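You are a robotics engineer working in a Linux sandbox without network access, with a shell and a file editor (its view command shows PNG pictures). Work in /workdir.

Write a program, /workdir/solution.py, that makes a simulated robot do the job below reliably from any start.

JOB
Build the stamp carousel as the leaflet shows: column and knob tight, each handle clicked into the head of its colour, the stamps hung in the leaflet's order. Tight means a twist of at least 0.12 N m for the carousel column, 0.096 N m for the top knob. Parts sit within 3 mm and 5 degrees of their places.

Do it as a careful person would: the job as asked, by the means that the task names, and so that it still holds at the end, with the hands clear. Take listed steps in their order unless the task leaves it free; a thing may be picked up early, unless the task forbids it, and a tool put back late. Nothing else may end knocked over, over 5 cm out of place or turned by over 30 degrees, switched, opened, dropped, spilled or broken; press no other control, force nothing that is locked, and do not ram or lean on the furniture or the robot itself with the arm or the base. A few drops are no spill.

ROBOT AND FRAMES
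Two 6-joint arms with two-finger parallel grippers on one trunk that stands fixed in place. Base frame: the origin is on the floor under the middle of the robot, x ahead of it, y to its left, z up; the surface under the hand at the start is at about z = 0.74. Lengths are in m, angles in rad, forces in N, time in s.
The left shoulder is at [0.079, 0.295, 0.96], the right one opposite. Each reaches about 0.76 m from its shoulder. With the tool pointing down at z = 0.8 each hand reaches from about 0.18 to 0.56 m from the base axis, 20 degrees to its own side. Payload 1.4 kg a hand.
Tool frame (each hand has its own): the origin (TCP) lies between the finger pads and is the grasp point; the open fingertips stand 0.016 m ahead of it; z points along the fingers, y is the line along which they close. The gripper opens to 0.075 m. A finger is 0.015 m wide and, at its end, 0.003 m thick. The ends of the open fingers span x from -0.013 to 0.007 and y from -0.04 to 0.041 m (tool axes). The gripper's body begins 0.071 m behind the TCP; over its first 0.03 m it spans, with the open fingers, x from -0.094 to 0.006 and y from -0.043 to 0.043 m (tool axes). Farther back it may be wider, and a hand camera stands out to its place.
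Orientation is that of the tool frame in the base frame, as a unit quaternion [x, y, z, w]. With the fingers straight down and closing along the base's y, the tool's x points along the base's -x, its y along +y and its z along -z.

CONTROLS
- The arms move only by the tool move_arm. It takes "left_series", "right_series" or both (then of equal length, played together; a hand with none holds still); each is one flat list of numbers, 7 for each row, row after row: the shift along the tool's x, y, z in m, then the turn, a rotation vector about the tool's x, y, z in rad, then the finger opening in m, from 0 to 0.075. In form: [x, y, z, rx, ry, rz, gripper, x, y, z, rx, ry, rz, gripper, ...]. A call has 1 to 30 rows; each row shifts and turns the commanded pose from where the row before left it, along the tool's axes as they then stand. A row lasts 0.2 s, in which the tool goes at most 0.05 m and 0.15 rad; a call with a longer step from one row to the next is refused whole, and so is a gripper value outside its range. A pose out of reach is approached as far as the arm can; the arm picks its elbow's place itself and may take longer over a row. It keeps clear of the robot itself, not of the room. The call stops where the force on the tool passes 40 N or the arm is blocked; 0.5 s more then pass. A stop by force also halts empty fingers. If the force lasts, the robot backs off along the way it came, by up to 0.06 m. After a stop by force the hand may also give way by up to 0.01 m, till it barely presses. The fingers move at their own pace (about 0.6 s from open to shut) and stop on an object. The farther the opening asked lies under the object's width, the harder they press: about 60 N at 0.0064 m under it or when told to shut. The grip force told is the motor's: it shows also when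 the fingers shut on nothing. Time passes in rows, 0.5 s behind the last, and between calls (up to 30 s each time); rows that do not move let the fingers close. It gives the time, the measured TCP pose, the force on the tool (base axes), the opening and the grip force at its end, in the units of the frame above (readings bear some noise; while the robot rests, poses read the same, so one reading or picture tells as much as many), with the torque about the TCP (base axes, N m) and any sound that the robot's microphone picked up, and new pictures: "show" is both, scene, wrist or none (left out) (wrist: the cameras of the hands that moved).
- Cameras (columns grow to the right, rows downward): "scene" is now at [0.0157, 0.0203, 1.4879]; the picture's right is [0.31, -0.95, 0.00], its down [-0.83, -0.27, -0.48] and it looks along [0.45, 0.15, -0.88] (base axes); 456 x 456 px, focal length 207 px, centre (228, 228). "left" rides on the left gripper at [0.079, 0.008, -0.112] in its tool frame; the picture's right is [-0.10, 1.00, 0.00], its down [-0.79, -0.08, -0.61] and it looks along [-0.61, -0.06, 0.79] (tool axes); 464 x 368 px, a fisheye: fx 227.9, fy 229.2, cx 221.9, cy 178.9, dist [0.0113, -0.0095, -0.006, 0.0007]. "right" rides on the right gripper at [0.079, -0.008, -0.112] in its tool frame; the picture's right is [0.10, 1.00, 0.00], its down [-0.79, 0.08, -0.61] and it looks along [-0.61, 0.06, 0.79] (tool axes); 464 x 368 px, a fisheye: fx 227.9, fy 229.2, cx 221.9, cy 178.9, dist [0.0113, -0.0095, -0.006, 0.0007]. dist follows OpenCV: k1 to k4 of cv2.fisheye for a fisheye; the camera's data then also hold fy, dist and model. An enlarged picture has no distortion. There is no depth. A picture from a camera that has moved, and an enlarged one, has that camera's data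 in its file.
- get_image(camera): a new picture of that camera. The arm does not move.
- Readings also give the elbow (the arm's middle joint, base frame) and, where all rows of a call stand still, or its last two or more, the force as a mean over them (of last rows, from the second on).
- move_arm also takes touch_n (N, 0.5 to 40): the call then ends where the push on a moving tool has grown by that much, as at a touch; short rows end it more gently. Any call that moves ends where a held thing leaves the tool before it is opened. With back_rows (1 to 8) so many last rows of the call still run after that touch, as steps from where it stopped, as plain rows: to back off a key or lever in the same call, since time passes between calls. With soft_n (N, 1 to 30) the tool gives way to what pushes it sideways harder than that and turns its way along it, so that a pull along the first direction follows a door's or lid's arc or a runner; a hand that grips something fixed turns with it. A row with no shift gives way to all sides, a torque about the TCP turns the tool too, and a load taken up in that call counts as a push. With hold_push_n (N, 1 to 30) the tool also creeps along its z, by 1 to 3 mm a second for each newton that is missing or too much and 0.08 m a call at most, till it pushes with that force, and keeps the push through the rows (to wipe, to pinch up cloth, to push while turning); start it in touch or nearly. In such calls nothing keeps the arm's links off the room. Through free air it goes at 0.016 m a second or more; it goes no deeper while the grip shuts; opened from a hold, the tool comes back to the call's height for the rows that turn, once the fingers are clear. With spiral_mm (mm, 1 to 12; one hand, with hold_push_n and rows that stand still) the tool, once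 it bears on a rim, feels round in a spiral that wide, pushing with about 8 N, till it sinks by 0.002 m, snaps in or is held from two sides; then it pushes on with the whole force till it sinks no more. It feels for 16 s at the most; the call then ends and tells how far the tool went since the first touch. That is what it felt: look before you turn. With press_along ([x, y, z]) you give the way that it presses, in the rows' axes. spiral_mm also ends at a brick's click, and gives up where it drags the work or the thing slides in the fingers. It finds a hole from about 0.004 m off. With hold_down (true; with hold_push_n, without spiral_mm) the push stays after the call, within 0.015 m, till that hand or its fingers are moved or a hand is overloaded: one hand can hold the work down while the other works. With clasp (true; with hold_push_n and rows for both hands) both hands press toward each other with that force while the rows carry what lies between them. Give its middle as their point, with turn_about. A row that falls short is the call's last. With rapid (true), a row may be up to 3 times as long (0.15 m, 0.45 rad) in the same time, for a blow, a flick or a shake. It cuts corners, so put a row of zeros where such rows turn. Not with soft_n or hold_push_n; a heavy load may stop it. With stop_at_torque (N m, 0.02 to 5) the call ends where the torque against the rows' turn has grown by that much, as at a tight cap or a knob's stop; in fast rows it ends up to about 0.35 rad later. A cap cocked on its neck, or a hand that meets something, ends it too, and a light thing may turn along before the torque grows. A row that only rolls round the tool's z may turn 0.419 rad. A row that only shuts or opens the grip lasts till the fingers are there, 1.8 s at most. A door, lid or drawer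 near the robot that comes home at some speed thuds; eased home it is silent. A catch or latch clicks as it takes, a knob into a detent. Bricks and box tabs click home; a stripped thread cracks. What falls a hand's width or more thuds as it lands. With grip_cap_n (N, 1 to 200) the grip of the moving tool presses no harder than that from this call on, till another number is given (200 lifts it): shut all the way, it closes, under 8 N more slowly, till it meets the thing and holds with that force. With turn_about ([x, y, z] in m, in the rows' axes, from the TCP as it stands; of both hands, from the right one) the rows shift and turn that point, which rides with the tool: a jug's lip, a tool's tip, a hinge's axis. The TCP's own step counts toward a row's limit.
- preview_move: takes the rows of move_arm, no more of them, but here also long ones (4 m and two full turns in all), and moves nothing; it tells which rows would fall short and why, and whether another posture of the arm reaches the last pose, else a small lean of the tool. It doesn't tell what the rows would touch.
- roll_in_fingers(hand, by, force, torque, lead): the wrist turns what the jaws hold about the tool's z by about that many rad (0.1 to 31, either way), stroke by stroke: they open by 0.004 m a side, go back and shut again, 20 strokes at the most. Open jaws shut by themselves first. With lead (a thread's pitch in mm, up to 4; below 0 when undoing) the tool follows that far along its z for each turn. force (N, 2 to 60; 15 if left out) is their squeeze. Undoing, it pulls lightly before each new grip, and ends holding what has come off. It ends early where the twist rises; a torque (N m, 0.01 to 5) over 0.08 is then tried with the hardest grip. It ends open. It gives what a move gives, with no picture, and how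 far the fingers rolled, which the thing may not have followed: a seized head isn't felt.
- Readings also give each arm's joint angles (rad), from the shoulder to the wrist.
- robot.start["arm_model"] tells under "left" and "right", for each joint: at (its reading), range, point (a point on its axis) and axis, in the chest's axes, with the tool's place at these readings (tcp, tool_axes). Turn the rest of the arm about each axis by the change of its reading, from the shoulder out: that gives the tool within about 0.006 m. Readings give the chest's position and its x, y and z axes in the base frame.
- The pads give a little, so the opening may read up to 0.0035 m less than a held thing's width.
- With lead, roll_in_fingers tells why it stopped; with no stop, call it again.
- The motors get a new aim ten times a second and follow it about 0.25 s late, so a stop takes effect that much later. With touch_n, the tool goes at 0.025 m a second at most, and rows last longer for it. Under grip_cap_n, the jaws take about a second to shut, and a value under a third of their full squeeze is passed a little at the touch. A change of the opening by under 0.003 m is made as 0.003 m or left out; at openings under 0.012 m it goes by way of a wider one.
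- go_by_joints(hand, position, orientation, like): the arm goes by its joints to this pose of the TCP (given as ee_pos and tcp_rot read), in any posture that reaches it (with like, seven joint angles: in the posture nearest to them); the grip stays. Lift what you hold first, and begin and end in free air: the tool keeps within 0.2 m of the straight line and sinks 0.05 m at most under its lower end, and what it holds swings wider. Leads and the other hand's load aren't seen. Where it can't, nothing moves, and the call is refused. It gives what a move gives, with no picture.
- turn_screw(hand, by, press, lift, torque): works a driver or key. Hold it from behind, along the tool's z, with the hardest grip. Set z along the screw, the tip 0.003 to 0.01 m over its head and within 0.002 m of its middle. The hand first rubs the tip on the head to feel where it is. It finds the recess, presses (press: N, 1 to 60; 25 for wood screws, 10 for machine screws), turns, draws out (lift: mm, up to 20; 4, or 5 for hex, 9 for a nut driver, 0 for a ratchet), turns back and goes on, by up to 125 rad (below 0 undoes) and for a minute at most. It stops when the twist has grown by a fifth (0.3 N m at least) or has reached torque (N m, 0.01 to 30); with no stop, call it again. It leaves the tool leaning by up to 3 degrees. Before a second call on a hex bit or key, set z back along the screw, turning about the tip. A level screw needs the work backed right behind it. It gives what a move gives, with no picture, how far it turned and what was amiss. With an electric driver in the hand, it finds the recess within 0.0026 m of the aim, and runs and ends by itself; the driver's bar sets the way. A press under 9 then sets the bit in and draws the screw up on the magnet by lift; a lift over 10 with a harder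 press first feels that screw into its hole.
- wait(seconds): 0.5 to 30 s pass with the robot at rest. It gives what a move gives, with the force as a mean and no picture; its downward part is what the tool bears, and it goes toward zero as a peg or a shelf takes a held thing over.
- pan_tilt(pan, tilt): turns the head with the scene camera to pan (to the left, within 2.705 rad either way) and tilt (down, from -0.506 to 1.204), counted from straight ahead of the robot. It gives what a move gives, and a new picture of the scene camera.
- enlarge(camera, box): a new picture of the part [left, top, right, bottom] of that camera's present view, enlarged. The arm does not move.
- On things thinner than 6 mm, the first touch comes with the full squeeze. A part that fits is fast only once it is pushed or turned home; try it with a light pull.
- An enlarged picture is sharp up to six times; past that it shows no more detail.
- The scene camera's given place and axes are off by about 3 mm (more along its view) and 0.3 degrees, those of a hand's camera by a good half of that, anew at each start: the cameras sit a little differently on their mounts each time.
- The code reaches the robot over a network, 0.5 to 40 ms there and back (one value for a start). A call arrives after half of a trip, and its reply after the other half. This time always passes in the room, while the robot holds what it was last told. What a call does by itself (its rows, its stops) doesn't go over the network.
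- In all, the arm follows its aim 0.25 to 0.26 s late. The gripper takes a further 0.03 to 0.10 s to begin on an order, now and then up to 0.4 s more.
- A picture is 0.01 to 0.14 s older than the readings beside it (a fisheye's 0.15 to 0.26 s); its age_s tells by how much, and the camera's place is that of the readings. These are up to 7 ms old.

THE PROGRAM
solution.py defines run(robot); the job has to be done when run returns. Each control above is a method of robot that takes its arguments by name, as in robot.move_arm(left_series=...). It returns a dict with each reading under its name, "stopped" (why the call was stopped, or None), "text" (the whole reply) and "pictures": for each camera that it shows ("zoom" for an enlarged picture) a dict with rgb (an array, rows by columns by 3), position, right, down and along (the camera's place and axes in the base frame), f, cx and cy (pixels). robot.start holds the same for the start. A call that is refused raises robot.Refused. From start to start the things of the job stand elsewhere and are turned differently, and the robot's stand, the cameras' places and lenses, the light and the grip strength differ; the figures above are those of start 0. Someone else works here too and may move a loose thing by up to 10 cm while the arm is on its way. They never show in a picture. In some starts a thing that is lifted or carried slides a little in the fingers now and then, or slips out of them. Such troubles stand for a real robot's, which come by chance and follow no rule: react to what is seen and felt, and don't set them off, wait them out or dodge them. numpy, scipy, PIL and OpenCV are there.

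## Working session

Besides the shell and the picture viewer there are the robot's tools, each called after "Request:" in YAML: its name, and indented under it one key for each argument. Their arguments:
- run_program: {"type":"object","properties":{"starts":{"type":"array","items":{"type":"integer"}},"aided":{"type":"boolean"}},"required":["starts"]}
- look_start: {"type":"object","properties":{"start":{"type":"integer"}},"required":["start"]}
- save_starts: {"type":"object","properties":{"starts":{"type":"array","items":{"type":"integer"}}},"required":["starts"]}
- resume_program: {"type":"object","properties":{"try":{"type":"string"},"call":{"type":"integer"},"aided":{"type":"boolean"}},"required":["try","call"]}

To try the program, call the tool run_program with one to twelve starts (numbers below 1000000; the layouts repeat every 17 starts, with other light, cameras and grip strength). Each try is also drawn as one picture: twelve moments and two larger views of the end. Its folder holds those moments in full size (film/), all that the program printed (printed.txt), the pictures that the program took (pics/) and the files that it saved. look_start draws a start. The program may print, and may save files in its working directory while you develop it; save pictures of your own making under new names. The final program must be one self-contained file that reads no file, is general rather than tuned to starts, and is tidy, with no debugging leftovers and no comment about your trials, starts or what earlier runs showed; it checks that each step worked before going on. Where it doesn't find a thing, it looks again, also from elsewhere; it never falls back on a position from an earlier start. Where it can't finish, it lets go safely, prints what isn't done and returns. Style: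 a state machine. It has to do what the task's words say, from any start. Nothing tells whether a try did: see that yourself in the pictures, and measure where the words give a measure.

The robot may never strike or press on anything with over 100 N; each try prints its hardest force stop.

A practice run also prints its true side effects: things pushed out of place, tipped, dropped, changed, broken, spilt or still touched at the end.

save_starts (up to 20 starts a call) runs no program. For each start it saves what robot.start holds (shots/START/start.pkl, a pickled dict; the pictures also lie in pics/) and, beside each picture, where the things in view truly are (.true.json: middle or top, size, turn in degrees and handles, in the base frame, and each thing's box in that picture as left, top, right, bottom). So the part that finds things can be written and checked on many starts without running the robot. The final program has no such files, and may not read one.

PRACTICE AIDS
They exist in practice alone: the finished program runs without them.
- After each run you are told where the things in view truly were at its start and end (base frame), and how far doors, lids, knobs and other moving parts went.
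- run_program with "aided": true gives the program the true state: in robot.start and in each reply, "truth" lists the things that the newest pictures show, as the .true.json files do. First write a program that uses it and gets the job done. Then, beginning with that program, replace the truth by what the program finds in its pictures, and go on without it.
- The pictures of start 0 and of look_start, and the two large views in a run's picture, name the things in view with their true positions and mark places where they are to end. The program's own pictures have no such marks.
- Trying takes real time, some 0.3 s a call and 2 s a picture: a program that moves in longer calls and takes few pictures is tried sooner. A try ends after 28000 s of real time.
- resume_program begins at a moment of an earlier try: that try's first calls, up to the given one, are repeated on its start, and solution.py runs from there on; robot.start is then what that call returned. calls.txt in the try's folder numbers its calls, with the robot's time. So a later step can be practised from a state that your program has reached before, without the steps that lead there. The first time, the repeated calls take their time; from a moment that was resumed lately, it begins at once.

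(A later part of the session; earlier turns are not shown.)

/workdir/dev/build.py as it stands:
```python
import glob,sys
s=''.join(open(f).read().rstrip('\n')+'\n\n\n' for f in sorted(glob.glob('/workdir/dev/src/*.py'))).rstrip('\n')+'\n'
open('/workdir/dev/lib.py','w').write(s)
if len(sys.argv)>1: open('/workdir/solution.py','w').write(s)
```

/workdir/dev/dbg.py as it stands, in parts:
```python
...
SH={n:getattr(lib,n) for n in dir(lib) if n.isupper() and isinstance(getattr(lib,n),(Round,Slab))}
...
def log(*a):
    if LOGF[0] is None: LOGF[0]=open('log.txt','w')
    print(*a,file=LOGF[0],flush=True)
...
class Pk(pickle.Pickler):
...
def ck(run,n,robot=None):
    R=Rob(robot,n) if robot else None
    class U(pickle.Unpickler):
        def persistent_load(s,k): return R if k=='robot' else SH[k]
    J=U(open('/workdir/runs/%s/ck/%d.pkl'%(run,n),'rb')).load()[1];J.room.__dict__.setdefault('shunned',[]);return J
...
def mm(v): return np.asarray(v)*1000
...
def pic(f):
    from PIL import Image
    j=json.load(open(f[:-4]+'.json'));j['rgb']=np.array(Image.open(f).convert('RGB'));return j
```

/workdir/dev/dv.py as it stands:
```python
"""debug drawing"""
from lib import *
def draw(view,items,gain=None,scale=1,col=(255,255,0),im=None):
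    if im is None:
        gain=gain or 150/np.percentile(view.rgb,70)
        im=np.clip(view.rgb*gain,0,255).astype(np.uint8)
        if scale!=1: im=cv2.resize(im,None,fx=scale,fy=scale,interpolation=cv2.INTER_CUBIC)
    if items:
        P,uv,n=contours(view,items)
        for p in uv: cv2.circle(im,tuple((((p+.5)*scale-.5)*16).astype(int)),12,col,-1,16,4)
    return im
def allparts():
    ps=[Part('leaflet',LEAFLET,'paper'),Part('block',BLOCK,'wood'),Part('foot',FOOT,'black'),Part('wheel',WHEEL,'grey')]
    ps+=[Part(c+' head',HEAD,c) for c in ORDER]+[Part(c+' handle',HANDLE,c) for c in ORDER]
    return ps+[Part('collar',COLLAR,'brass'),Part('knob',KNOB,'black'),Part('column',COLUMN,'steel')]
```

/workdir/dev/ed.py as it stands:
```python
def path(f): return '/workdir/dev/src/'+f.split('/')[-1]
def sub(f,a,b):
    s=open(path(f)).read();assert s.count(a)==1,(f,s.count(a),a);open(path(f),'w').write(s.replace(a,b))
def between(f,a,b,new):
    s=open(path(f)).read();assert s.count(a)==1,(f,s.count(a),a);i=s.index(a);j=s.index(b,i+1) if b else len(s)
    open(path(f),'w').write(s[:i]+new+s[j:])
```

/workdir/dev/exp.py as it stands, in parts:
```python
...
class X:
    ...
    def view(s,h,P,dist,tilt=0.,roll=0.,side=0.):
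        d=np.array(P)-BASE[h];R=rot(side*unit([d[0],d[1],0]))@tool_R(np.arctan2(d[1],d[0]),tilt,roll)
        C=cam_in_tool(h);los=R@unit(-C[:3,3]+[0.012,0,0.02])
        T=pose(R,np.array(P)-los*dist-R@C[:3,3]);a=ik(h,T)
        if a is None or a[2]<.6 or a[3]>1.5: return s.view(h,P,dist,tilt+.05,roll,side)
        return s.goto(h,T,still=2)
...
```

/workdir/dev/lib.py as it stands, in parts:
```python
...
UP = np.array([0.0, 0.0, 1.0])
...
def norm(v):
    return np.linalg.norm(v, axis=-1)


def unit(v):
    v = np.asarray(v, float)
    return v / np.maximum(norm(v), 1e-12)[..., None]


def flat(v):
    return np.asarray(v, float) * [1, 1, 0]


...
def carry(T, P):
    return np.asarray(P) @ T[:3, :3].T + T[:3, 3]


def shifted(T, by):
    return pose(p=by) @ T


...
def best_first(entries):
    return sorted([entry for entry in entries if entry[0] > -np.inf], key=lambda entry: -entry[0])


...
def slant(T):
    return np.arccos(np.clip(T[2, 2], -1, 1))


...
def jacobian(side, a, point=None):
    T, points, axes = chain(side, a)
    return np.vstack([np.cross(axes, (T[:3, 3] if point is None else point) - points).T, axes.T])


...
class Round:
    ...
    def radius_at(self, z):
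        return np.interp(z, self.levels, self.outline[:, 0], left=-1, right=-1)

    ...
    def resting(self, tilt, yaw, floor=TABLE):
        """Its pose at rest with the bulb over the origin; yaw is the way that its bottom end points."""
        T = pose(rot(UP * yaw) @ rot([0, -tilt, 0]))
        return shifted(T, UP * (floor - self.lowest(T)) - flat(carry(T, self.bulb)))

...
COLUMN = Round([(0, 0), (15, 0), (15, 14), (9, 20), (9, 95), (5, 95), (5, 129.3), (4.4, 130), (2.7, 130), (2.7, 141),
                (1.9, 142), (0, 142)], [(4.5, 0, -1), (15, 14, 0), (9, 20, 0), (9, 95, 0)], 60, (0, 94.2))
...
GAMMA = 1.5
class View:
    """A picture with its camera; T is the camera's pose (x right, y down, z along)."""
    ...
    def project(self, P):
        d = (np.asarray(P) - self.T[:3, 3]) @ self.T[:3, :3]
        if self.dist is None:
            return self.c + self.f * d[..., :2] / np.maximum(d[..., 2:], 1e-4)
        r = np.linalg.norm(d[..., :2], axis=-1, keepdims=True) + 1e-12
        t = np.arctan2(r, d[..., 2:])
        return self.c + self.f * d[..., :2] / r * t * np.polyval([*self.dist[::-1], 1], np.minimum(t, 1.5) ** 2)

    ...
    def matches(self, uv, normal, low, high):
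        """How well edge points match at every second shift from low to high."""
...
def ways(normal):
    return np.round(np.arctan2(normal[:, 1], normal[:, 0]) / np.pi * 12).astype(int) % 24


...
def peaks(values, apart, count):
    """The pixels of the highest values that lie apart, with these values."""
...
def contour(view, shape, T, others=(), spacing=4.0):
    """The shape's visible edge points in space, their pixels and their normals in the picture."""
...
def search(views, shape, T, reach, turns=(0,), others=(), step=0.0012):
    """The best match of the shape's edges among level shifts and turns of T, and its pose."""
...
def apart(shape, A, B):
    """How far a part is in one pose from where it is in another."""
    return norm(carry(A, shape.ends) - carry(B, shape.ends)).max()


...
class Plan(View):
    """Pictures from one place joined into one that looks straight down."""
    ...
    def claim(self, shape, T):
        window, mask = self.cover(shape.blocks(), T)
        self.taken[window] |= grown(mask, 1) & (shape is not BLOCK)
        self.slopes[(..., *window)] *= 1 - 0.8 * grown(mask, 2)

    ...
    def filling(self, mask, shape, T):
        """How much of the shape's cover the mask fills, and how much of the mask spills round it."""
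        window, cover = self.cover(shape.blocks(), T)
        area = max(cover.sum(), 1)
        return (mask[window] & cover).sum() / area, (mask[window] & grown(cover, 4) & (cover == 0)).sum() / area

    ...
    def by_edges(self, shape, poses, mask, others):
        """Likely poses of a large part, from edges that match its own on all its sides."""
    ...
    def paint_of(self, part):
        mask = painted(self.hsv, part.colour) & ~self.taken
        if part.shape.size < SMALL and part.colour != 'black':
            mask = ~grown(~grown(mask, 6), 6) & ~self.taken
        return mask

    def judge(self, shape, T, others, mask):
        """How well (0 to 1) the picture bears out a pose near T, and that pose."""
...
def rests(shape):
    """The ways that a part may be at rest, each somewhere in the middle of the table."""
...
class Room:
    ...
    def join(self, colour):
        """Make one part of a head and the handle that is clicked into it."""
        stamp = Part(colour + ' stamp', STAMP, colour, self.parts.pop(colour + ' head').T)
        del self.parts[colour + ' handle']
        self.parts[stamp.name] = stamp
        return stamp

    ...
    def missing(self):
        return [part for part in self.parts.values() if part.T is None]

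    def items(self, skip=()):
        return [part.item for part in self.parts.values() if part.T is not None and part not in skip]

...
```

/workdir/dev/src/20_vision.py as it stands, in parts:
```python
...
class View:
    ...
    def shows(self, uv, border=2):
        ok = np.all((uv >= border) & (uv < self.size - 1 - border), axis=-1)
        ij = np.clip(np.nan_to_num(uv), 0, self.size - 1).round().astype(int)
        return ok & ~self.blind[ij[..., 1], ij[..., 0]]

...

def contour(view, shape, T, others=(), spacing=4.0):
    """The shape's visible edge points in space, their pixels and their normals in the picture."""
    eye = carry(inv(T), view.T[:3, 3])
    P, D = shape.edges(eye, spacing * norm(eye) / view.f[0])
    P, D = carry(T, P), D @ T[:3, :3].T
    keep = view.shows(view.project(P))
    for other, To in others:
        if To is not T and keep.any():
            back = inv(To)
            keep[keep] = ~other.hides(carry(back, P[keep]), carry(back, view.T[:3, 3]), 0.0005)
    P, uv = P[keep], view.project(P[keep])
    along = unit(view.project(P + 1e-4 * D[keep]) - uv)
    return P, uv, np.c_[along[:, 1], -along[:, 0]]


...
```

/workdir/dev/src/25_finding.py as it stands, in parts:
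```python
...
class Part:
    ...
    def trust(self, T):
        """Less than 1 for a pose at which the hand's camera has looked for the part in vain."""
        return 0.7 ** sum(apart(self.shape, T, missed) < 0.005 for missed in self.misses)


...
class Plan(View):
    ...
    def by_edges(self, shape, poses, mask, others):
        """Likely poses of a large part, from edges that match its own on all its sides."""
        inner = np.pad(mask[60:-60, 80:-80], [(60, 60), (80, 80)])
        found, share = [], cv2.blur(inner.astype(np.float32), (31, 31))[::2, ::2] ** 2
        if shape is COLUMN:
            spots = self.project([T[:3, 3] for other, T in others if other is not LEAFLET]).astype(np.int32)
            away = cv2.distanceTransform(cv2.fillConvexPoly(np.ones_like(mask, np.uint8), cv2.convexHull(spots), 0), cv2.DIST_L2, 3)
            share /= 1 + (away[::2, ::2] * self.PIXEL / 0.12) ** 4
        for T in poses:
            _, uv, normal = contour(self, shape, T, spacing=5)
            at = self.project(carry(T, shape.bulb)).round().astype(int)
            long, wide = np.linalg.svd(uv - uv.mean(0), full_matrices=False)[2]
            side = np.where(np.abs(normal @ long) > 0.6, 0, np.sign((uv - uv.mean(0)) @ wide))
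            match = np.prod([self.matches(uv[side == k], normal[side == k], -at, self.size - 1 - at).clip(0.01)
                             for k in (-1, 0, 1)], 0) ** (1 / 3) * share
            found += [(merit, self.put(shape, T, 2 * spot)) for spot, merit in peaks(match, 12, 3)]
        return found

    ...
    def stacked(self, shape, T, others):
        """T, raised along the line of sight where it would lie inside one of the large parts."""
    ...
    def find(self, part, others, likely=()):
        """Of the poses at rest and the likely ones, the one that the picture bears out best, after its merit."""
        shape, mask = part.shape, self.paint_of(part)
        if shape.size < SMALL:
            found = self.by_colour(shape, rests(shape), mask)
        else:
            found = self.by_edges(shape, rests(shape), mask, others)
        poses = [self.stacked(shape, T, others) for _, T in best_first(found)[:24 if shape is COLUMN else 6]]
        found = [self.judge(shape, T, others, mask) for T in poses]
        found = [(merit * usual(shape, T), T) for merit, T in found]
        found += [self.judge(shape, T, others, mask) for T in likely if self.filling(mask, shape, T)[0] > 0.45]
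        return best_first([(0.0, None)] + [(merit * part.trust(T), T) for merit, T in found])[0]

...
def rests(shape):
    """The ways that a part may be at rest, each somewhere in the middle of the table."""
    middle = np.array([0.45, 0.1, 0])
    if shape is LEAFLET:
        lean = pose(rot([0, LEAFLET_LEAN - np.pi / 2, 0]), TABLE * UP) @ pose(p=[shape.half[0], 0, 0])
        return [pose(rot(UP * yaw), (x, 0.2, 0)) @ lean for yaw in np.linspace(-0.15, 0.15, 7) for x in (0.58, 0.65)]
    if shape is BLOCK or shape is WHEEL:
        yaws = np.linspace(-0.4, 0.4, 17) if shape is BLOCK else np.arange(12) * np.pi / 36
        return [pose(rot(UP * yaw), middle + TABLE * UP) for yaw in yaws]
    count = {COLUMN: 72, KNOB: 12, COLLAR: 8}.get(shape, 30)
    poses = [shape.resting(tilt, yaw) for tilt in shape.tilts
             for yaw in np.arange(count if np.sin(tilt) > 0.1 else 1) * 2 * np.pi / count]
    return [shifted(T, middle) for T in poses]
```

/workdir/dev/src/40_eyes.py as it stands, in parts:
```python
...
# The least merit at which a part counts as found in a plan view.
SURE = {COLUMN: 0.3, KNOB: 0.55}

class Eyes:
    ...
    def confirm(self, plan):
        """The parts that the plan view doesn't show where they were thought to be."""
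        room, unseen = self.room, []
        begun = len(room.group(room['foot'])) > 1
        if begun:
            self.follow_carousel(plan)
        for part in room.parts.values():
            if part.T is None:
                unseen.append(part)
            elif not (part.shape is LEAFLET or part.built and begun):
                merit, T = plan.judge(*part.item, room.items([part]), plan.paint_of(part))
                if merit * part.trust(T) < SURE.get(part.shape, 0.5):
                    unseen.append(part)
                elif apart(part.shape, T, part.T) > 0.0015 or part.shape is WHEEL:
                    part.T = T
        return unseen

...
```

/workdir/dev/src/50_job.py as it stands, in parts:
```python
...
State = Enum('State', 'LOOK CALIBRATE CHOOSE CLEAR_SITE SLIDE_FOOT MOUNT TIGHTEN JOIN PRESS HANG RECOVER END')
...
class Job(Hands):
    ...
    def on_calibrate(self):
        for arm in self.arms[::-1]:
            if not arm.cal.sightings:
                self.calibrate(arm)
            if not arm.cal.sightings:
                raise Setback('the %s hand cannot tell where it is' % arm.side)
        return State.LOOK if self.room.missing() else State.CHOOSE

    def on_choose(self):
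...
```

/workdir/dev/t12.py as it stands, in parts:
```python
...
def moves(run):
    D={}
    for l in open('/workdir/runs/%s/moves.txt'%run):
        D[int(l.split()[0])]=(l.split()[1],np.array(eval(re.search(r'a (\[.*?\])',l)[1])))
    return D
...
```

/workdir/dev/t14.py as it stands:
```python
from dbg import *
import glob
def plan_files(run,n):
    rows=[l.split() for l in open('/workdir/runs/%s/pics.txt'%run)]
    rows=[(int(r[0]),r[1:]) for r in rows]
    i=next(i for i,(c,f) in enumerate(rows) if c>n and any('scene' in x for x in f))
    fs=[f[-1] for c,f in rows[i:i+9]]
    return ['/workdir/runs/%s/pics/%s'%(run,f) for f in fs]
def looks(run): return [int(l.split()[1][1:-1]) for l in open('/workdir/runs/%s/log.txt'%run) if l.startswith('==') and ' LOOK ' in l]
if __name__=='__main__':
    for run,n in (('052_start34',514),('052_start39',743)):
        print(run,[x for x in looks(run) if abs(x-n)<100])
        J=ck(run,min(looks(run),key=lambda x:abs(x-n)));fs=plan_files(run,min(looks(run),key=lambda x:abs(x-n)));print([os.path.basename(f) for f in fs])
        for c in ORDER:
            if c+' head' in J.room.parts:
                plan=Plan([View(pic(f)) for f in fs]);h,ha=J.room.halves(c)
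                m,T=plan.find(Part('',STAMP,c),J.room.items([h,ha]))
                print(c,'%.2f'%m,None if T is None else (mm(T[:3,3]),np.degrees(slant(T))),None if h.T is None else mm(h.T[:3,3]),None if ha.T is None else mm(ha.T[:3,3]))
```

View /workdir/tmp/m.png

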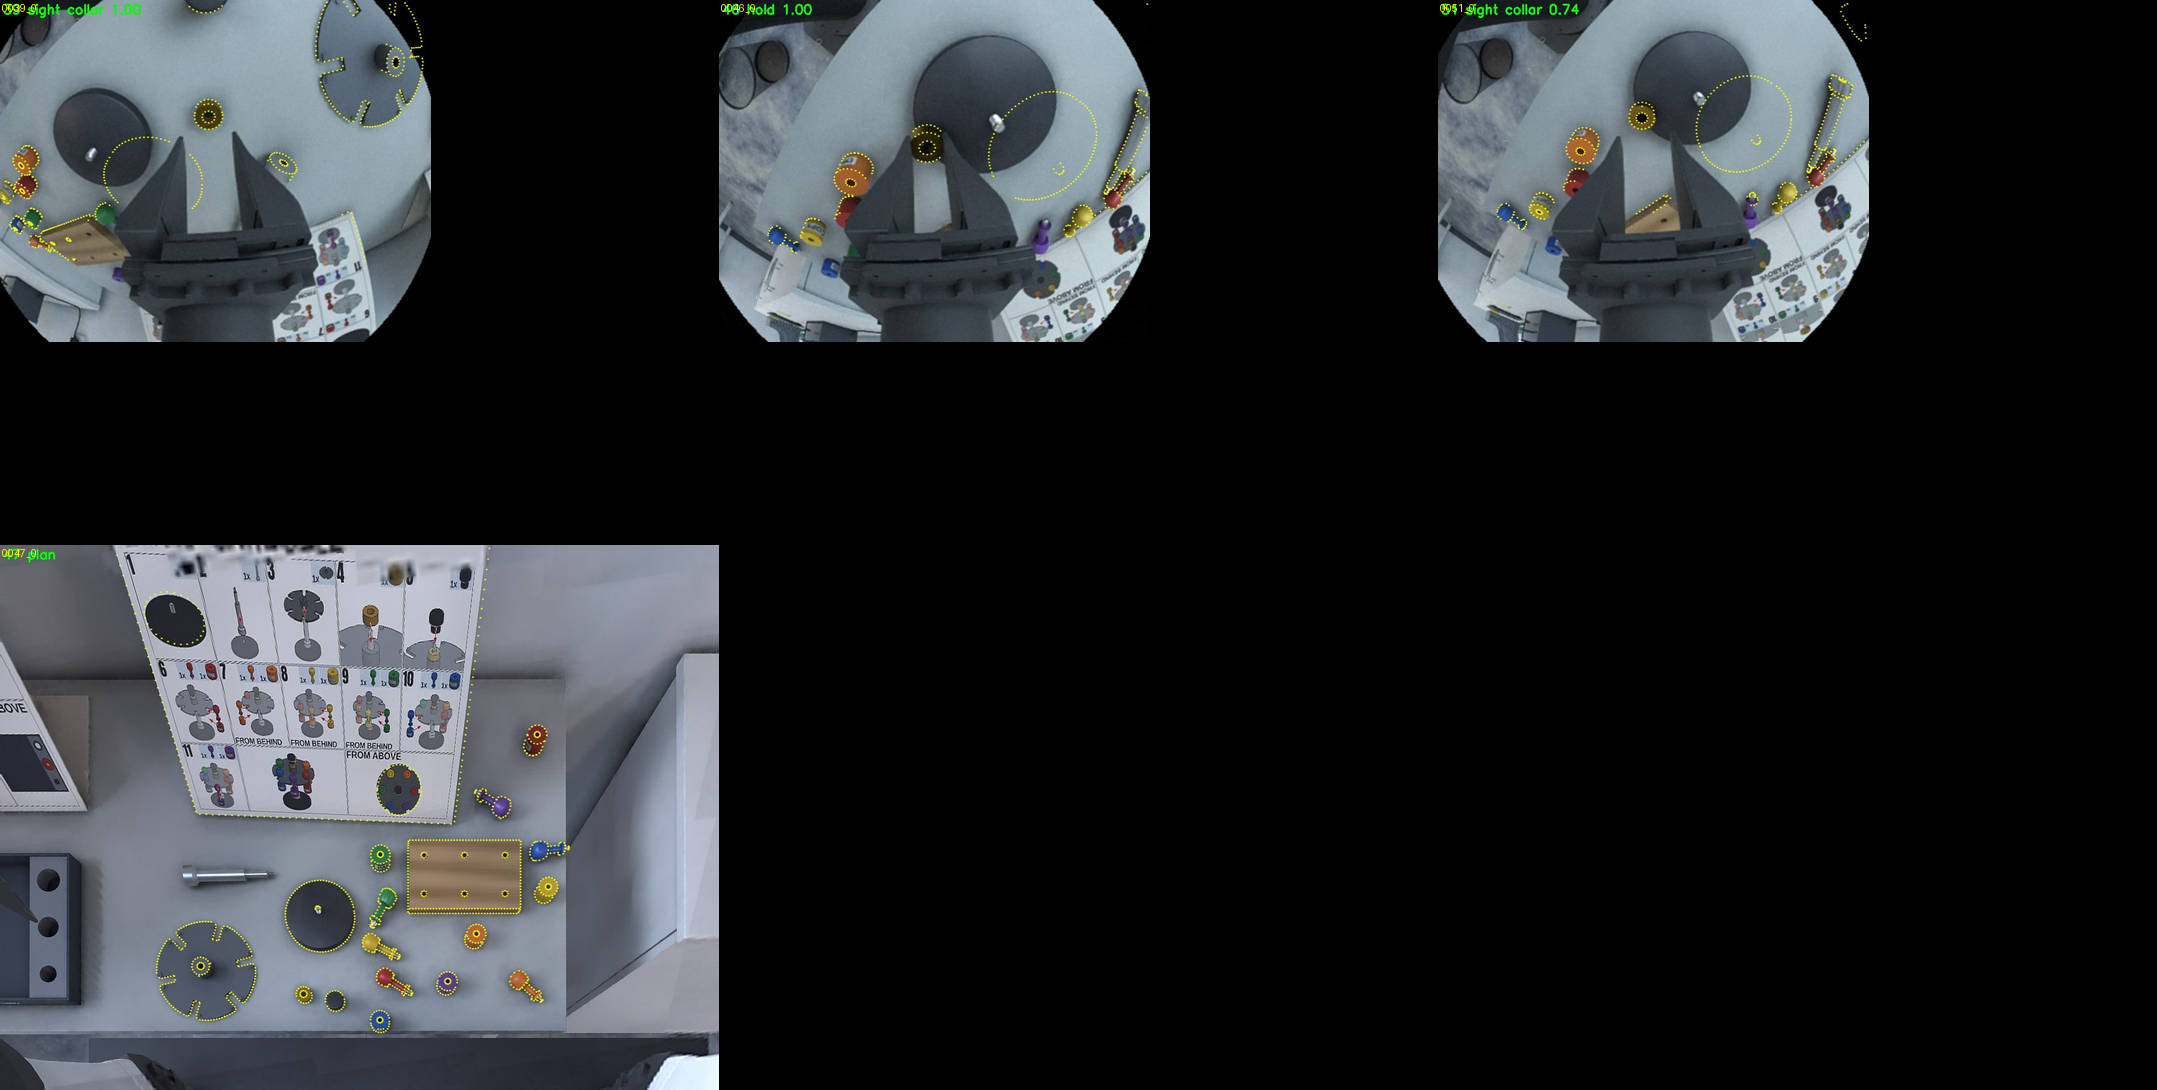

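```bash
cd /workdir/dev; cat t4.py | head -40; cat > t18.py <<'EOF'
from t14 import *
run='056_start55';J=ck(run,37);fs=plan_files(run,37);plan=Plan([View(pic(f)) for f in fs]);room=J.room;part=room['column']
for item in room.items([part])+room.fences: plan.claim(*item)
mask=plan.paint_of(part);others=room.items([part])
found=best_first(plan.by_edges(COLUMN,rests(COLUMN),mask,others))[:24]
for m,T in found[:24]:
    j,T2=plan.judge(COLUMN,T,others,mask);print('%.3f %.2f'%(m,j),mm(carry(T2,COLUMN.middle)),'fill %.2f'%plan.filling(mask,COLUMN,T2)[0],np.degrees(np.arctan2(T2[1,2],T2[0,2])).round())
u,v=plan.project([.453,.272,.751]).astype(int);w=np.s_[v-50:v+50,u-110:u+110]
best=max([plan.judge(COLUMN,T,others,mask) for m,T in found if norm(carry(T,COLUMN.middle)-[.453,.272,.751])<.03],key=lambda e:e[0])
im=np.vstack([plan.rgb[w],255*np.dstack([mask[w]]*3),draw(plan,[(COLUMN,best[1])],scale=1)[w]]).astype(np.uint8)
cv2.imwrite('/workdir/tmp/m.png',cv2.resize(im,None,fx=3,fy=3,interpolation=cv2.INTER_NEAREST)[...,::-1])
EOF
python3 t18.py
```

```text
from lib import *; from ds import load
import sys,time,pickle
for s in map(int,sys.argv[1:]):
    L=load(s);t=time.time();plan=Plan([View(p) for p in L if p['tag'] in('wide','map','leaflet')]);R=Room();t1=time.time()-t
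    old=dict(pickle.load(open('/workdir/tmp/map_%d.pkl'%s,'rb')));M=[];bad=[]
    for part in R.parts.values():
        holes=[R['block'].T@pose(p=(x,y,.006)) for x,y,_,_ in BLOCK.marks] if part.shape is HANDLE else []
        m,part.T=plan.find(part,R.items([part]),holes);M.append(m);plan.claim(*part.item)
        d=norm(part.place-carry(old[part.name],part.shape.bulb))+.03*norm(part.T[:3,2]-old[part.name][:3,2])
        if d>.002: bad.append((part.name,round(d*1e3,1)))
    t2=time.time()-t
    F=[plan.find(p,R.items())[0] for p in R.loose()]
    print(s,'%.1f %.1fs'%(t1,t2),' '.join('%2d'%(100*m) for m in M),'| false',' '.join('%2d'%(100*m) for m in F),bad,flush=True)
0.077 0.18 [ 257.3 -312.3  750.8] fill 0.97 -62.0
0.073 0.20 [ 314.4 -264.1  750.8] fill 1.00 -172.0
0.072 0.12 [449.  184.5 750.8] fill 0.95 94.0
0.072 0.20 [ 269.9 -311.8  750.8] fill 0.98 -60.0
0.072 0.19 [449.  219.8 750.8] fill 0.96 94.0
0.072 0.10 [ 524.2 -204.8  750.8] fill 1.00 -88.0
0.070 0.11 [ 469.2 -284.6  750.8] fill 0.91 178.0
0.070 0.20 [ 752.2 -203.6  750.8] fill 1.00 -86.0
0.070 0.11 [ 511.6 -215.5  750.8] fill 0.93 -97.0
0.069 0.20 [ 751.  -246.   750.8] fill 1.00 -87.0
0.069 0.12 [ 297.1 -271.9  750.8] fill 1.00 -165.0
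0.067 0.18 [ 751.  -198.1  750.8] fill 1.00 87.0
0.065 0.19 [ 308.1 -262.3  750.8] fill 0.99 23.0
0.065 0.26 [455.  277.  750.8] fill 1.00 94.0
0.064 0.15 [ 390.4 -196.9  750.8] fill 0.73 87.0
0.064 0.19 [ 751.4 -214.8  750.8] fill 1.00 -87.0
0.064 0.18 [439.7 228.5 750.8] fill 0.90 82.0
0.063 0.22 [ 752.2 -218.9  750.8] fill 1.00 86.0
0.063 0.15 [450.1 219.3 750.8] fill 0.94 97.0
0.062 0.14 [ 445.8 -273.8  750.8] fill 0.98 -17.0
0.062 0.18 [448.7 219.8 750.8] fill 0.96 93.0
0.062 0.10 [ 247.5 -282.3  750.8] fill 0.89 -58.0
0.061 0.16 [ 375.4 -196.9  750.8] fill 1.00 87.0
0.061 0.21 [ 265.3 -309.   750.8] fill 0.98 -56.0
```

View /workdir/tmp/m.png

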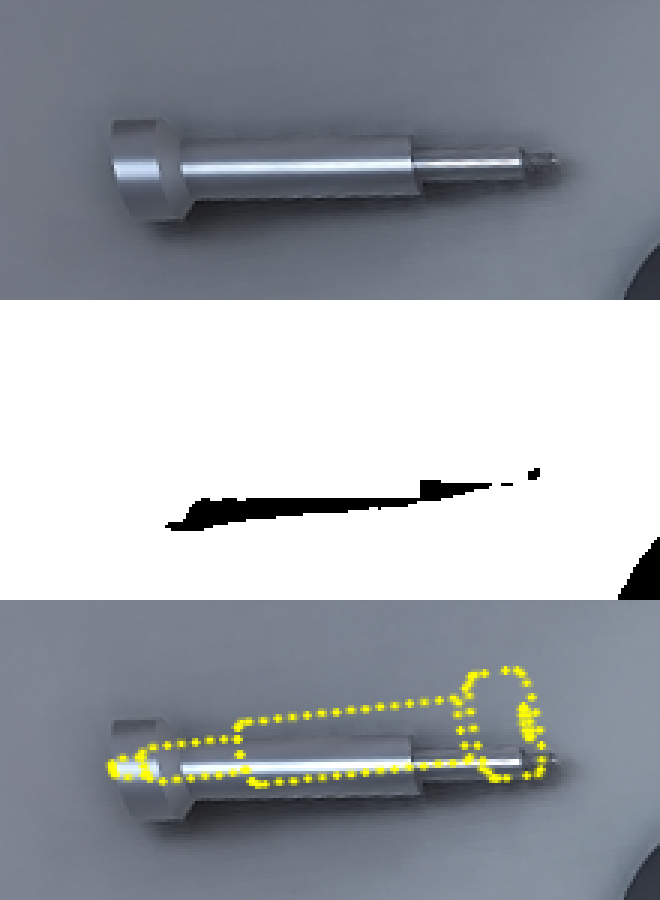

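```bash
cd /workdir/dev; cat > cds.py <<'EOF'
"""column data set: (name, plan, room, true pose)"""
from dbg import *
import glob
def files_at(run,n,count):
    D='/workdir/runs/%s/pics/'%run
    fs=sorted(glob.glob(D+'*.png'),key=lambda f:int(os.path.basename(f).split('_')[0]))
    sc=[i for i,f in enumerate(fs) if 'scene' in f][1:];i=sc[n];j=i+1
    while j<len(fs) and 'zoom' in fs[j]: j+=1
    return fs[i:j]
def cases():
    for d in sorted(glob.glob('/workdir/runs/05[026]_*')):
        run=d.split('/')[-1];L=[l for l in open(d+'/log.txt') if l.startswith('==')]
        k=0
        for l,m in zip(L,L[1:]):
            if ' LOOK ' in l:
                n=int(m.split()[1][1:-1])
                try: J=ck(run,n)
                except Exception: break
                if J.room['column'].built: break
                yield run,k,n,J
                k+=1
if __name__=='__main__':
    out=[];last={}
    for run,k,n,J in cases():
        T=J.room['column'].T
        if T is None:
            T=COLUMN.resting(COLUMN.tilts[1],np.radians(90));T=shifted(T,flat([.453,.272,0]-carry(T,COLUMN.middle)))
        if run in last and apart(COLUMN,last[run],T)<.01: continue
        last[run]=T;plan=Plan([View(pic(f)) for f in files_at(run,k,9)]);room=J.room;part=room['column']
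        others=room.items([part]);mask=plan.paint_of(part);m,T2=plan.judge(COLUMN,T,others,mask)
        print(run,k,'%.2f tilt %.0f moved %.1f'%(m,np.degrees(slant(T)),mm(apart(COLUMN,T,T2))),flush=True)
        plan.__dict__.pop('slopes',None);plan.__dict__.pop('hsv',None);del plan.light;plan.rgb=plan.rgb.astype(np.float16)
        with open('/workdir/tmp/cds_%s_%d.pkl'%(run,k),'wb') as f: Pk(f).dump((plan,room,T2))
EOF
python3 cds.py | awk '{printf "%s/%s %s t%s m%s | ", substr($1,10),$2,$3,$5,$7}'
```

```text
18/0 0.37 t94 m0.0 | 18/4 0.54 t0 m0.0 | 20/0 0.39 t94 m1.6 | 20/3 0.60 t0 m0.0 | 21/0 0.45 t94 m0.0 | 21/1 0.49 t0 m0.0 | 22/0 0.40 t94 m0.0 | 22/1 0.56 t0 m0.0 | 23/0 0.34 t94 m0.0 | 23/4 0.57 t0 m0.0 | 25/0 0.66 t94 m0.0 | 25/7 0.40 t94 m0.0 | 25/8 0.50 t0 m0.0 | 34/0 0.58 t94 m1.7 | 34/2 0.55 t0 m0.0 | 35/0 0.45 t94 m0.0 | 35/4 0.51 t0 m0.0 | 36/0 0.58 t94 m0.0 | 36/3 0.45 t94 m0.0 | 36/4 0.57 t0 m0.0 | 39/0 0.41 t94 m0.0 | 39/1 0.53 t0 m0.0 | 40/0 0.32 t94 m0.0 | 40/5 0.50 t0 m0.0 | 41/0 0.65 t94 m0.0 | 41/2 0.56 t0 m0.0 | 42/0 0.60 t94 m0.0 | 42/6 0.57 t94 m0.0 | 42/7 0.45 t0 m0.0 | 43/0 0.45 t94 m0.0 | 43/4 0.55 t0 m0.0 | 43/5 0.59 t0 m0.0 | 44/0 0.60 t94 m1.6 | 44/2 0.52 t94 m0.0 | 44/4 0.50 t0 m0.0 | 45/0 0.50 t94 m0.0 | 45/3 0.58 t0 m0.0 | 46/0 0.64 t94 m0.0 | 46/4 0.47 t94 m0.0 | 46/5 0.59 t0 m0.0 | 47/0 0.53 t94 m0.0 | 47/2 0.64 t0 m0.0 | 48/0 0.37 t94 m0.0 | 48/1 0.55 t0 m0.0 | 49/0 0.57 t94 m0.0 | 49/2 0.56 t0 m0.0 | 50/0 0.37 t94 m2.8 | 50/3 0.57 t0 m0.0 | 51/0 0.40 t94 m0.0 | 51/2 0.60 t0 m0.0 | 53/0 0.59 t94 m1.6 | 53/3 0.39 t94 m1.2 | 53/4 0.56 t0 m0.0 | 54/0 0.41 t94 m0.0 | 54/4 0.54 t0 m0.0 | 55/0 0.39 t94 m10.3 | 56/0 0.38 t94 m0.0 | 56/1 0.50 t0 m0.0 | 59/0 0.53 t94 m0.0 | 59/6 0.44 t94 m1.2 | 59/7 0.53 t0 m0.0 | 62/0 0.45 t94 m0.0 | 62/3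 0.49 t0 m0.0 | 63/0 0.61 t94 m0.0 | 64/0 0.50 t94 m0.0 | 64/1 0.59 t0 m0.0 | 
```

```bash
cd /workdir/dev; cat > cex.py <<'EOF'
from dbg import *
import glob
class U(pickle.Unpickler):
    def persistent_load(s,k): return SH[k]
def load(f):
    plan,room,T=U(open(f,'rb')).load();plan.rgb=plan.rgb.astype(np.float32);plan.light=cv2.GaussianBlur((plan.rgb+25)**GAMMA,(0,0),.8)
    part=room['column']
    for item in room.items([part])+room.fences: plan.claim(*item)
    return plan,room,T
def shade(plan,c):
    L=np.log(plan.light.sum(2));gx,gy=cv2.Sobel(L,-1,1,0)/8,cv2.Sobel(L,-1,0,1)/8
    S=[]
    for w in np.arange(12)*np.pi/12:
        g=np.abs(gx*np.cos(w)+gy*np.sin(w));S.append(cv2.GaussianBlur(g/(g+c)*~plan.taken,(0,0),1.5))
    S=np.array(S);return S-np.roll(S,6,0)
def body(plan,T,ks):
    z=np.linspace(.003,.127,32);A=carry(T,z[:,None]*UP);side=unit(np.cross(T[:3,2],plan.T[:3,3]-T[:3,3]))
    r=COLUMN.radius_at(z);P=np.vstack([A+(k*r+e)[:,None]*side for k,e in ks]);uv=plan.project(P)
    n=unit(plan.project(A[16]+.01*side)-plan.project(A[16]));return uv,ways(n[None])[0]%12
IN=[(k,0) for k in (-.7,-.35,0,.35,.7)];OUT=[(s,s*e) for s in (1,-1) for e in (.007,.012)]
def val(plan,S,T,ks):
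    uv,w=body(plan,T,ks);u,v=np.clip(uv.round().astype(int),0,plan.size-1).T;return S[w,v,u].mean()
if __name__=='__main__':
  R=[]
  for f in sorted(glob.glob('/workdir/tmp/cds_*.pkl'))[int(sys.argv[1])::2]:
    plan,room,T=load(f);part=room['column'];mask=plan.paint_of(part);others=room.items([part])
    found=best_first(plan.by_edges(COLUMN,rests(COLUMN),mask,others))[:60];J=[plan.judge(COLUMN,P,others,mask) for _,P in found]
    rank=next((i for i,(m,P) in enumerate(J) if apart(COLUMN,P,T)<.006),-1)
    row=[]
    for c in (.01,.03):
        S=shade(plan,c);row.append([[val(plan,S,P,IN),val(plan,S,P,OUT)] for m,P in [(0,T)]+J])
    R.append((f,rank,[plan.judge(COLUMN,T,others,mask)[0]]+[m for m,P in J],[0]+[apart(COLUMN,P,T) for m,P in J],[slant(P) for m,P in [(0,T)]+J],np.array(row)))
  pickle.dump(R,open('/workdir/tmp/cex%s.pkl'%sys.argv[1],'wb'))
EOF
export OMP_NUM_THREADS=1 OPENBLAS_NUM_THREADS=1; (timeout 560 python3 cex.py 0 &) ; time timeout 560 python3 cex.py 1; sleep 15; cat > cex2.py <<'EOF'
import pickle,numpy as np
R=sorted(pickle.load(open('/workdir/tmp/cex0.pkl','rb'))+pickle.load(open('/workdir/tmp/cex1.pkl','rb')),key=lambda r:r[0])
print('ranks',[r[1] for r in R])
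def ev(name,f):
    t=[];fa=[];ra=[]
    for _,rank,m,d,s,S in R:
        m,d,s=map(np.array,(m,d,s));v=f(m*np.where(s<.3,.8,1),S);t.append(v[0]);fa.append(v[d>.008].max());ra.append(t[-1]/fa[-1])
    print(name,'true',np.percentile(t,[0,5,25,50]).round(2),'false',np.percentile(fa,[50,75,95,100]).round(2),'ratio',np.percentile(ra,[0,5,25,50]).round(2))
ev('m',lambda m,S:m)
for c in (0,1):
    ev('in%d'%c,lambda m,S:S[c,:,0]);ev('in-out',lambda m,S:S[c,:,0]-S[c,:,1]);ev('m*in',lambda m,S:m*S[c,:,0]);ev('m*(in-out)',lambda m,S:m*(S[c,:,0]-S[c,:,1]));ev('m+(in-out)',lambda m,S:m+(S[c,:,0]-S[c,:,1])/2);ev('m+in',lambda m,S:m+S[c,:,0]/2)
EOF
python3 cex2.py
```

```text
ranks [0, 0, 0, -1, 5, 0, 0, 0, 0, 0, 0, 0, 3, 0, 0, 0, 0, 0, 0, 0, 0, 0, 0, 1, 0, 0, 0, 0, 0, 0, 1, 0, 0, 0, 0, 0, 0, 0, 0, 0, 0, 0, 0, -1, 0, 0, 0, 0, 1, 2, 0, 0, 2, 0, 1, 28, 0, 0, 0, 0, 1, 0, 0, 0, 0, 0]
m true [0.32 0.36 0.39 0.44] false [0.31 0.33 0.39 0.46] ratio [1.02 1.17 1.34 1.46]
in0 true [0.07 0.1  0.14 0.21] false [0.27 0.36 0.42 0.52] ratio [0.38 0.49 0.71 0.9 ]
in-out true [-0.15 -0.08  0.01  0.06] false [0.16 0.2  0.25 0.32] ratio [-1.46 -0.34  0.13  0.37]
m*in true [0.03 0.04 0.06 0.09] false [0.07 0.11 0.13 0.16] ratio [0.67 1.03 1.37 1.65]
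m*(in-out) true [-0.07 -0.03  0.01  0.03] false [0.03 0.04 0.06 0.07] ratio [-3.69 -0.92  0.23  0.86]
m+(in-out) true [0.33 0.36 0.42 0.47] false [0.34 0.37 0.41 0.47] ratio [1.   1.1  1.34 1.45]
m+in true [0.4  0.44 0.49 0.54] false [0.4  0.48 0.55 0.59] ratio [1.02 1.12 1.3  1.44]
in1 true [0.06 0.09 0.12 0.24] false [0.29 0.38 0.45 0.51] ratio [0.39 0.53 0.66 0.92]
in-out true [-0.06  0.    0.05  0.09] false [0.16 0.2  0.25 0.33] ratio [-0.37  0.    0.34  0.59]
m*in true [0.03 0.03 0.05 0.1 ] false [0.08 0.12 0.14 0.17] ratio [0.76 1.02 1.43 1.67]
m*(in-out) true [-0.03  0.    0.03  0.04] false [0.03 0.04 0.08 0.09] ratio [-0.6  -0.01  0.85  1.23]
m+(in-out) true [0.37 0.4  0.44 0.47] false [0.34 0.39 0.45 0.51] ratio [1.01 1.17 1.35 1.49]
m+in true [0.4  0.43 0.49 0.54] false [0.42 0.49 0.55 0.6 ] ratio [1.01 1.12 1.3  1.45]
real	5m15.035s
user	4m55.594s
sys	0m11.673s
```

```bash
cd /workdir/dev; cat > cex3.py <<'EOF'
from cex import *
def maps(plan,T,S):
    _, uv, normal = contour(plan, COLUMN, T, spacing=5)
    at = plan.project(carry(T, COLUMN.bulb)).round().astype(int)
    long, wide = np.linalg.svd(uv - uv.mean(0), full_matrices=False)[2]
    side = np.where(np.abs(normal @ long) > 0.6, 0, np.sign((uv - uv.mean(0)) @ wide))
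    m=[plan.matches(uv[side == k], normal[side == k], -at, plan.size - 1 - at) for k in (-1, 0, 1)]
    # steps of either end
    al=(uv-uv.mean(0))@long
    m+=[plan.matches(uv[k], normal[k], -at, plan.size - 1 - at) for k in ((side==0)&(al<0),(side==0)&(al>0))]
    return m
c=lambda x,lo=.01:x.clip(lo)
V={'old':lambda l,s,r,a,b:(c(l)*c(s)*c(r))**(1/3),'sum':lambda l,s,r,a,b:(4*s+l+r)/6,'s2':lambda l,s,r,a,b:(c(s)**2*c((l+r)/2))**(1/3),
'ab':lambda l,s,r,a,b:(c(a)*c(b)*c((l+r)/2))**(1/3),'ab2':lambda l,s,r,a,b:(c(a,.02)*c(b,.02)*c(s)*c(l,.04)**.5*c(r,.04)**.5)**(1/4),'s3':lambda l,s,r,a,b:(c(s)**2*c(l,.04)*c(r,.04))**(1/4)}
R=[]
for f in sorted(glob.glob('/workdir/tmp/cds_*.pkl'))[int(sys.argv[1])::2]:
    plan,room,T=load(f);part=room['column'];mask=plan.paint_of(part);others=room.items([part])
    if slant(T)<.3: continue
    inner = np.pad(mask[60:-60, 80:-80], [(60, 60), (80, 80)]);share=cv2.blur(inner.astype(np.float32), (31, 31))[::2, ::2] ** 2
    spots = plan.project([T[:3, 3] for other, T in others if other is not LEAFLET]).astype(np.int32)
    away = cv2.distanceTransform(cv2.fillConvexPoly(np.ones_like(mask, np.uint8), cv2.convexHull(spots), 0), cv2.DIST_L2, 3)
    share /= 1 + (away[::2, ::2] * plan.PIXEL / 0.12) ** 4
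    F={k:[] for k in V}
    for P in rests(COLUMN):
        if slant(P)<.3: continue
        m=maps(plan,P,None)
        for k,v in V.items(): F[k]+=[(merit,plan.put(COLUMN,P,2*spot)) for spot,merit in peaks(v(*m)*share,12,3)]
    row={}
    for k in V:
        L=best_first(F[k]);ok=[norm(carry(P,COLUMN.bulb)-carry(T,COLUMN.bulb))<.011 and P[:3,2]@T[:3,2]>np.cos(.08) for m,P in L]
        i=ok.index(True) if any(ok) else 999;row[k]=(i,L[i][0]/L[24][0] if i<999 else 0)
    R.append(row)
pickle.dump(R,open('/workdir/tmp/cex%s.pkl'%sys.argv[1],'wb'))
EOF
export OMP_NUM_THREADS=1 OPENBLAS_NUM_THREADS=1; (timeout 560 python3 cex3.py 0 &) ; timeout 560 python3 cex3.py 1; while pgrep -f cex3.py >/dev/null; do sleep 2; done; python3 - <<'EOF'
import pickle,numpy as np
R=pickle.load(open('/workdir/tmp/cex0.pkl','rb'))+pickle.load(open('/workdir/tmp/cex1.pkl','rb'))
for k in R[0]: print(k,sorted([r[k][0] for r in R])[-8:],np.round(sorted([r[k][1] for r in R])[:8],2))
EOF
```

```text
old [0, 0, 0, 1, 1, 1, 5, 28] [0.99 1.13 1.4  1.43 1.46 1.48 1.51 1.56]
sum [9, 10, 12, 30, 31, 35, 999, 999] [0.   0.   0.93 0.94 0.96 1.12 1.13 1.16]
s2 [19, 19, 23, 25, 27, 27, 999, 999] [0.   0.   0.99 1.   1.   1.01 1.02 1.03]
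ab [3, 6, 7, 9, 13, 35, 999, 999] [0.   0.   0.97 1.06 1.14 1.16 1.17 1.18]
ab2 [123, 130, 132, 169, 999, 999, 999, 999] [0.   0.   0.   0.   0.76 0.78 0.8  0.82]
s3 [2, 4, 5, 6, 7, 8, 999, 999] [0.   0.   1.17 1.18 1.18 1.21 1.23 1.29]
```

```bash
cd /workdir/dev; python3 - <<'EOF'
from ed import *
sub('20_vision.py','def contour(view, shape, T, others=(), spacing=4.0):','def contour(view, shape, T, others=(), spacing=4.0, whole=False):')
sub('20_vision.py','    keep = view.shows(view.project(P))\n','    keep = view.shows(view.project(P)) | whole\n')
sub('25_finding.py','contour(self, shape, T, spacing=5)','contour(self, shape, T, spacing=5, whole=True)')
sub('25_finding.py','[:24 if shape is COLUMN else 6]','[:80 if shape is COLUMN else 6]')
sub('25_finding.py','''    return [shifted(T, middle) for T in poses]''','''    if shape is COLUMN:
        poses += [shifted(poses[0], (x, y, 0)) for x in (-0.14, 0, 0.14) for y in (-0.22, 0, 0.22) if x or y]
    return [shifted(T, middle) for T in poses]''')
sub('40_eyes.py','COLUMN: 0.3,','COLUMN: 0.28,')
sub('40_eyes.py','''                merit, T = plan.judge(*part.item, room.items([part]), plan.paint_of(part))
                if merit * part.trust(T) < SURE.get(part.shape, 0.5):
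''','''                others = room.items([part])
                merit, T = plan.judge(*part.item, others, plan.paint_of(part))
                if merit * part.trust(T) < SURE.get(part.shape, 0.5) or plan.stacked(part.shape, T, others)[2, 3] > T[2, 3]:
''')
sub('50_job.py','''        return State.LOOK if self.room.missing() else State.CHOOSE
''','''        return State.LOOK
''')
EOF
python3 build.py; cat > cex4.py <<'EOF'
from cex import *
out=[]
for f in sorted(glob.glob('/workdir/tmp/cds_*.pkl'))[int(sys.argv[1])::2]:
    plan,room,T=load(f);part=room['column'];m,P=plan.find(part,room.items([part]));d=apart(COLUMN,P,T)
    if d>.003 or m<.34: print(f[-14:-4],'%.2f off %.1f tilt %.0f'%(m,mm(d),np.degrees(slant(T))),flush=True)
EOF
export OMP_NUM_THREADS=1 OPENBLAS_NUM_THREADS=1; (timeout 560 python3 cex4.py 0 &) ; time timeout 560 python3 cex4.py 1; while pgrep -f cex4.py >/dev/null; do sleep 2; done; tail -4 ../runs/056_start55/pics.txt
```

```text
_start40_0 0.32 off 0.0 tilt 94
_start53_3 0.40 off 3.2 tilt 94
46 059_zoom.png
47 060_zoom.png
49 063_right.png
50 064_zoom.png
real	5m25.459s
user	5m13.870s
sys	0m4.691s
```

```bash
cd /workdir/runs; for a in "49 814" "59 980" "64 578"; do set -- $a; echo "## $1"; grep -B6 -m1 "STOPPED" 056_start$1/log.txt | sed 's/  */ /g' | cut -c1-130; awk -v n=$2 '$1>n-4 && $1<n+3' 056_start$1/moves.txt | sed 's/  */ /g' | cut -c1-170; done; ls 056_start49; grep -n '^813\b\|^ *813\b' 056_start49/calls.txt | cut -c1-400
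```

```text
## 49
 [805] settle(2) [ 0.2 0.5 -0.2 -4.9 0.6 -20. ]
 [809] settle(3) [-0.2 1.4 -0.4 -3.4 5.3 -1.4]
 [810] took: opening 25.2 (width 26.0)
 [811] lower 13.7 (8,) -> [ 4.3 -1.6 17.1] [-14.5 12.9] from [ 0.7 0.7 15.2] [1.7 4.5]
 [812] lower 13.7 (14,) -> [ 4.4 -2.4 17.1] [-16.8 8.5] from [ 4.6 0.2 17.1] [-14.5 12.9]
 [813] heard: snap
 [813] STOPPED: stopped in row 6 (left hand): the arm was blocked; the commanded pose is now the measured one
811 l 1546.8 rows 1 a [-0.35, 1.0, 1.13, 0.31, -0.01, 0.01] short [-3. 2.8 -0.9 16.3 8.1 -0.8] pull [ 3.1 51.9 35. 84.1 7.1 2.6] [-0. -0. -8.]
812 l 1548.7 rows 3 a [-0.35, 1.0, 1.13, 0.31, -0.01, 0.0] short [-0.1 1.7 1. 16.1 4.4 1.8] pull [ 5.5 94.3 63.6 144.4 4.5 4.9] [ -0. -0. -14.]
815 l 1552.9 rows 1 a [-0.35, 1.0, 1.14, 0.32, -0.01, 0.0] short [-0.5 -0.5 0.8 -1.8 1.7 0.3] pull [ 5.1 -9. 1.1 -7.8 1.6 3.9] 
## 59
 [973] settle(2) [-0. 0.7 1.5 9.6 -3.1 9.3]
 [975] settle(1) [ 0.2 -0.4 0.6 2. -4. -2.9]
 [976] took: opening 25.2 (width 26.0)
 [977] lower 13.7 (8,) -> [ 1.4 0.8 16.5] [-5.6 1.5] from [ 0. -0.2 15.2] [ 0.1 -1.2]
 [978] lower 13.7 (14,) -> [ 2.5 -0.4 17.1] [-11.2 -2.2] from [ 1.5 0.4 16.5] [-5.6 1.5]
 [979] heard: snap
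 [979] STOPPED: stopped in row 5 (right hand): the arm was blocked; the commanded pose is now the measured one
977 r 1891.3 rows 1 a [0.12, 1.0, 1.17, 0.29, 0.04, 0.04] short [-1.9 3.3 2.9 -0.9 2.4 -0.6] pull [ 0.8 54.6 36.1 77.2 1.3 2.6] [-0. -0. -8.]
978 r 1893.0 rows 2 a [0.12, 0.99, 1.18, 0.28, 0.04, 0.04] short [ 1.7 5.5 -2.4 8. -1.7 -0.9] pull [ 3.7 99.8 57.4 143.7 -3.8 2.5] [ -0. -0. -14.]
981 r 1896.9 rows 1 a [0.12, 1.0, 1.17, 0.29, 0.04, 0.04] short [-0. -0.5 0.8 -0.1 1. 0.6] pull [ 2.2 -6.4 -1.2 -0.4 3.4 3.3] 
## 64
 [569] sight orange handle 0.88 [-0.9 -0.2 -0. -0. ]
 [570] settle(0) [ 0.5 -0.2 -0.7 -2.2 1.9 -3. ]
 [574] settle(3) [-0. 0.3 1. 0.8 0.9 -3.6]
 [575] took: opening 25.3 (width 26.0)
 [576] lower 13.7 (8,) -> [ 4.1 0.3 16.3] [-20.3 -5.8] from [ 0.7 0.1 15.2] [ 0.1 -1. ]
 [577] heard: snap
 [577] STOPPED: stopped in row 6 (right hand): the arm was blocked; the commanded pose is now the measured one
576 r 1166.3 rows 1 a [0.16, 1.12, 0.9, 0.42, 0.01, 0.01] short [ 1.6 9.1 -18.3 30. -3. -0.2] pull [ 2.9 64.9 14.7 102.2 -0.2 2.8] [-0. -0. -8.]
579 r 1170.4 rows 1 a [0.16, 1.13, 0.89, 0.44, 0.01, 0.01] short [-3.1 2.9 -3.8 0.7 4.9 1.9] pull [ 0.2 -1.1 -7.9 0.3 6.6 4.3] 
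calls.txt
ck
film
film.png
log.txt
moves.txt
pics
pics.txt
printed.txt
solution.py
v
813:813 1551.0 s move_arm
```

```bash
cd /workdir/dev; cat > prs.py <<'EOF'
from t12 import *
import glob
for d in sorted(sum([glob.glob('/workdir/runs/%s*'%a) for a in sys.argv[1:]],[])):
    run=d.split('/')[-1];L=open(d+'/log.txt').read().splitlines();M=moves(run);out=[];cur=[]
    for l in L+['==']:
        m=re.search(r'\[(\d+)\] lower 13.7 \((\d+),',l)
        if m: cur.append((int(m[1]),int(m[2])))
        if 'blocked' in l and 'STOPPED' in l: cur.append((cur[-1][0],-1))
        if l.startswith('==') and cur:
            side,a=M[cur[0][0]];J=jacobian('left' if side=='l' else 'right',a)[:3];dq=J[2]/STIFFNESS
            out.append('%d(%.1f,%.0f)'%(cur[-1][1],mm(norm(J@dq)),mm(np.abs(dq).max())));cur=[]
    print(run[-2:],' '.join(out))
EOF
python3 prs.py 050 052 056
```

```text
18 
20 14(3.7,5) 14(4.1,5) 14(3.9,6) 14(2.6,4) 14(3.5,5) 19(1.4,4)
21 8(4.4,5) 19(5.2,6) 14(3.0,3) 8(4.9,6) 14(2.3,4) 14(4.2,5)
22 
23 
25 14(4.7,6) 14(2.3,3) 14(5.3,7)
34 
35 19(5.5,7) 19(3.6,6) 14(2.0,4) 8(5.0,6) 14(5.3,7) 14(4.9,6)
36 19(3.3,4) 14(1.6,4) 14(2.4,5) 19(2.7,4) 19(5.4,7) 19(5.5,7)
39 19(3.6,6) 14(5.5,7)
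40 14(4.4,6) 14(1.7,4) 14(2.4,5) 14(2.5,4) 19(3.7,6) 14(4.2,5)
41 14(2.1,4) 24(4.9,6) 14(5.3,7) 14(2.7,5) 14(2.9,5) 8(2.7,5)
42 8(4.7,6) 14(2.3,3) 14(5.5,7) 24(5.1,6) 8(8.2,10) 14(3.9,5)
43 8(5.4,7) 14(8.2,10) 19(2.5,4) 8(5.5,7) 14(3.7,6) 8(5.9,6)
44 8(5.4,7) 19(2.5,4) 24(4.8,6) 14(4.9,6) 14(3.5,5) 19(4.0,5)
45 
46 14(4.6,6) 8(3.1,5) 8(5.3,6) 8(2.9,5) 8(2.6,4)
47 14(4.3,5) 8(8.7,10) 14(7.7,10) 14(5.1,6) 14(2.9,5) 14(5.0,6)
48 19(3.2,5) 24(4.8,6) 14(2.8,5) 14(4.8,6) 14(3.6,6) 14(2.5,4)
49 14(2.9,5) 24(4.7,6) 14(2.5,4) -1(8.4,10) 24(4.6,6) 19(5.1,6)
50 14(2.4,3) 14(4.2,5) 19(1.8,4) 8(7.8,10) 19(2.0,4) 19(5.3,6)
51 14(2.7,5) 19(1.8,3) 19(1.5,4) 14(3.0,5) 19(1.8,4) 24(5.4,6)
53 14(3.3,4) 19(1.6,4) 19(2.4,5) 14(2.7,4) 14(5.5,7) 14(5.4,7)
54 14(3.6,4) 14(4.0,5) 19(4.6,6) 19(2.5,4) 19(4.1,5) 19(1.4,4)
55 
56 19(1.5,7) 8(5.5,7) 19(2.4,5) 19(2.6,4) 24(3.9,6) 14(5.3,7)
59 14(4.8,6) 8(2.4,3) 19(5.5,7) 24(5.1,6) -1(8.2,10) 14(3.9,5)
62 8(4.9,6) 19(1.8,4) 19(4.3,5) 19(2.1,4) 14(3.6,6) 19(2.8,3)
63 
64 8(4.5,5) -1(8.8,10) 14(7.8,10) 24(5.3,6) 14(3.0,5) 19(5.2,6)
```

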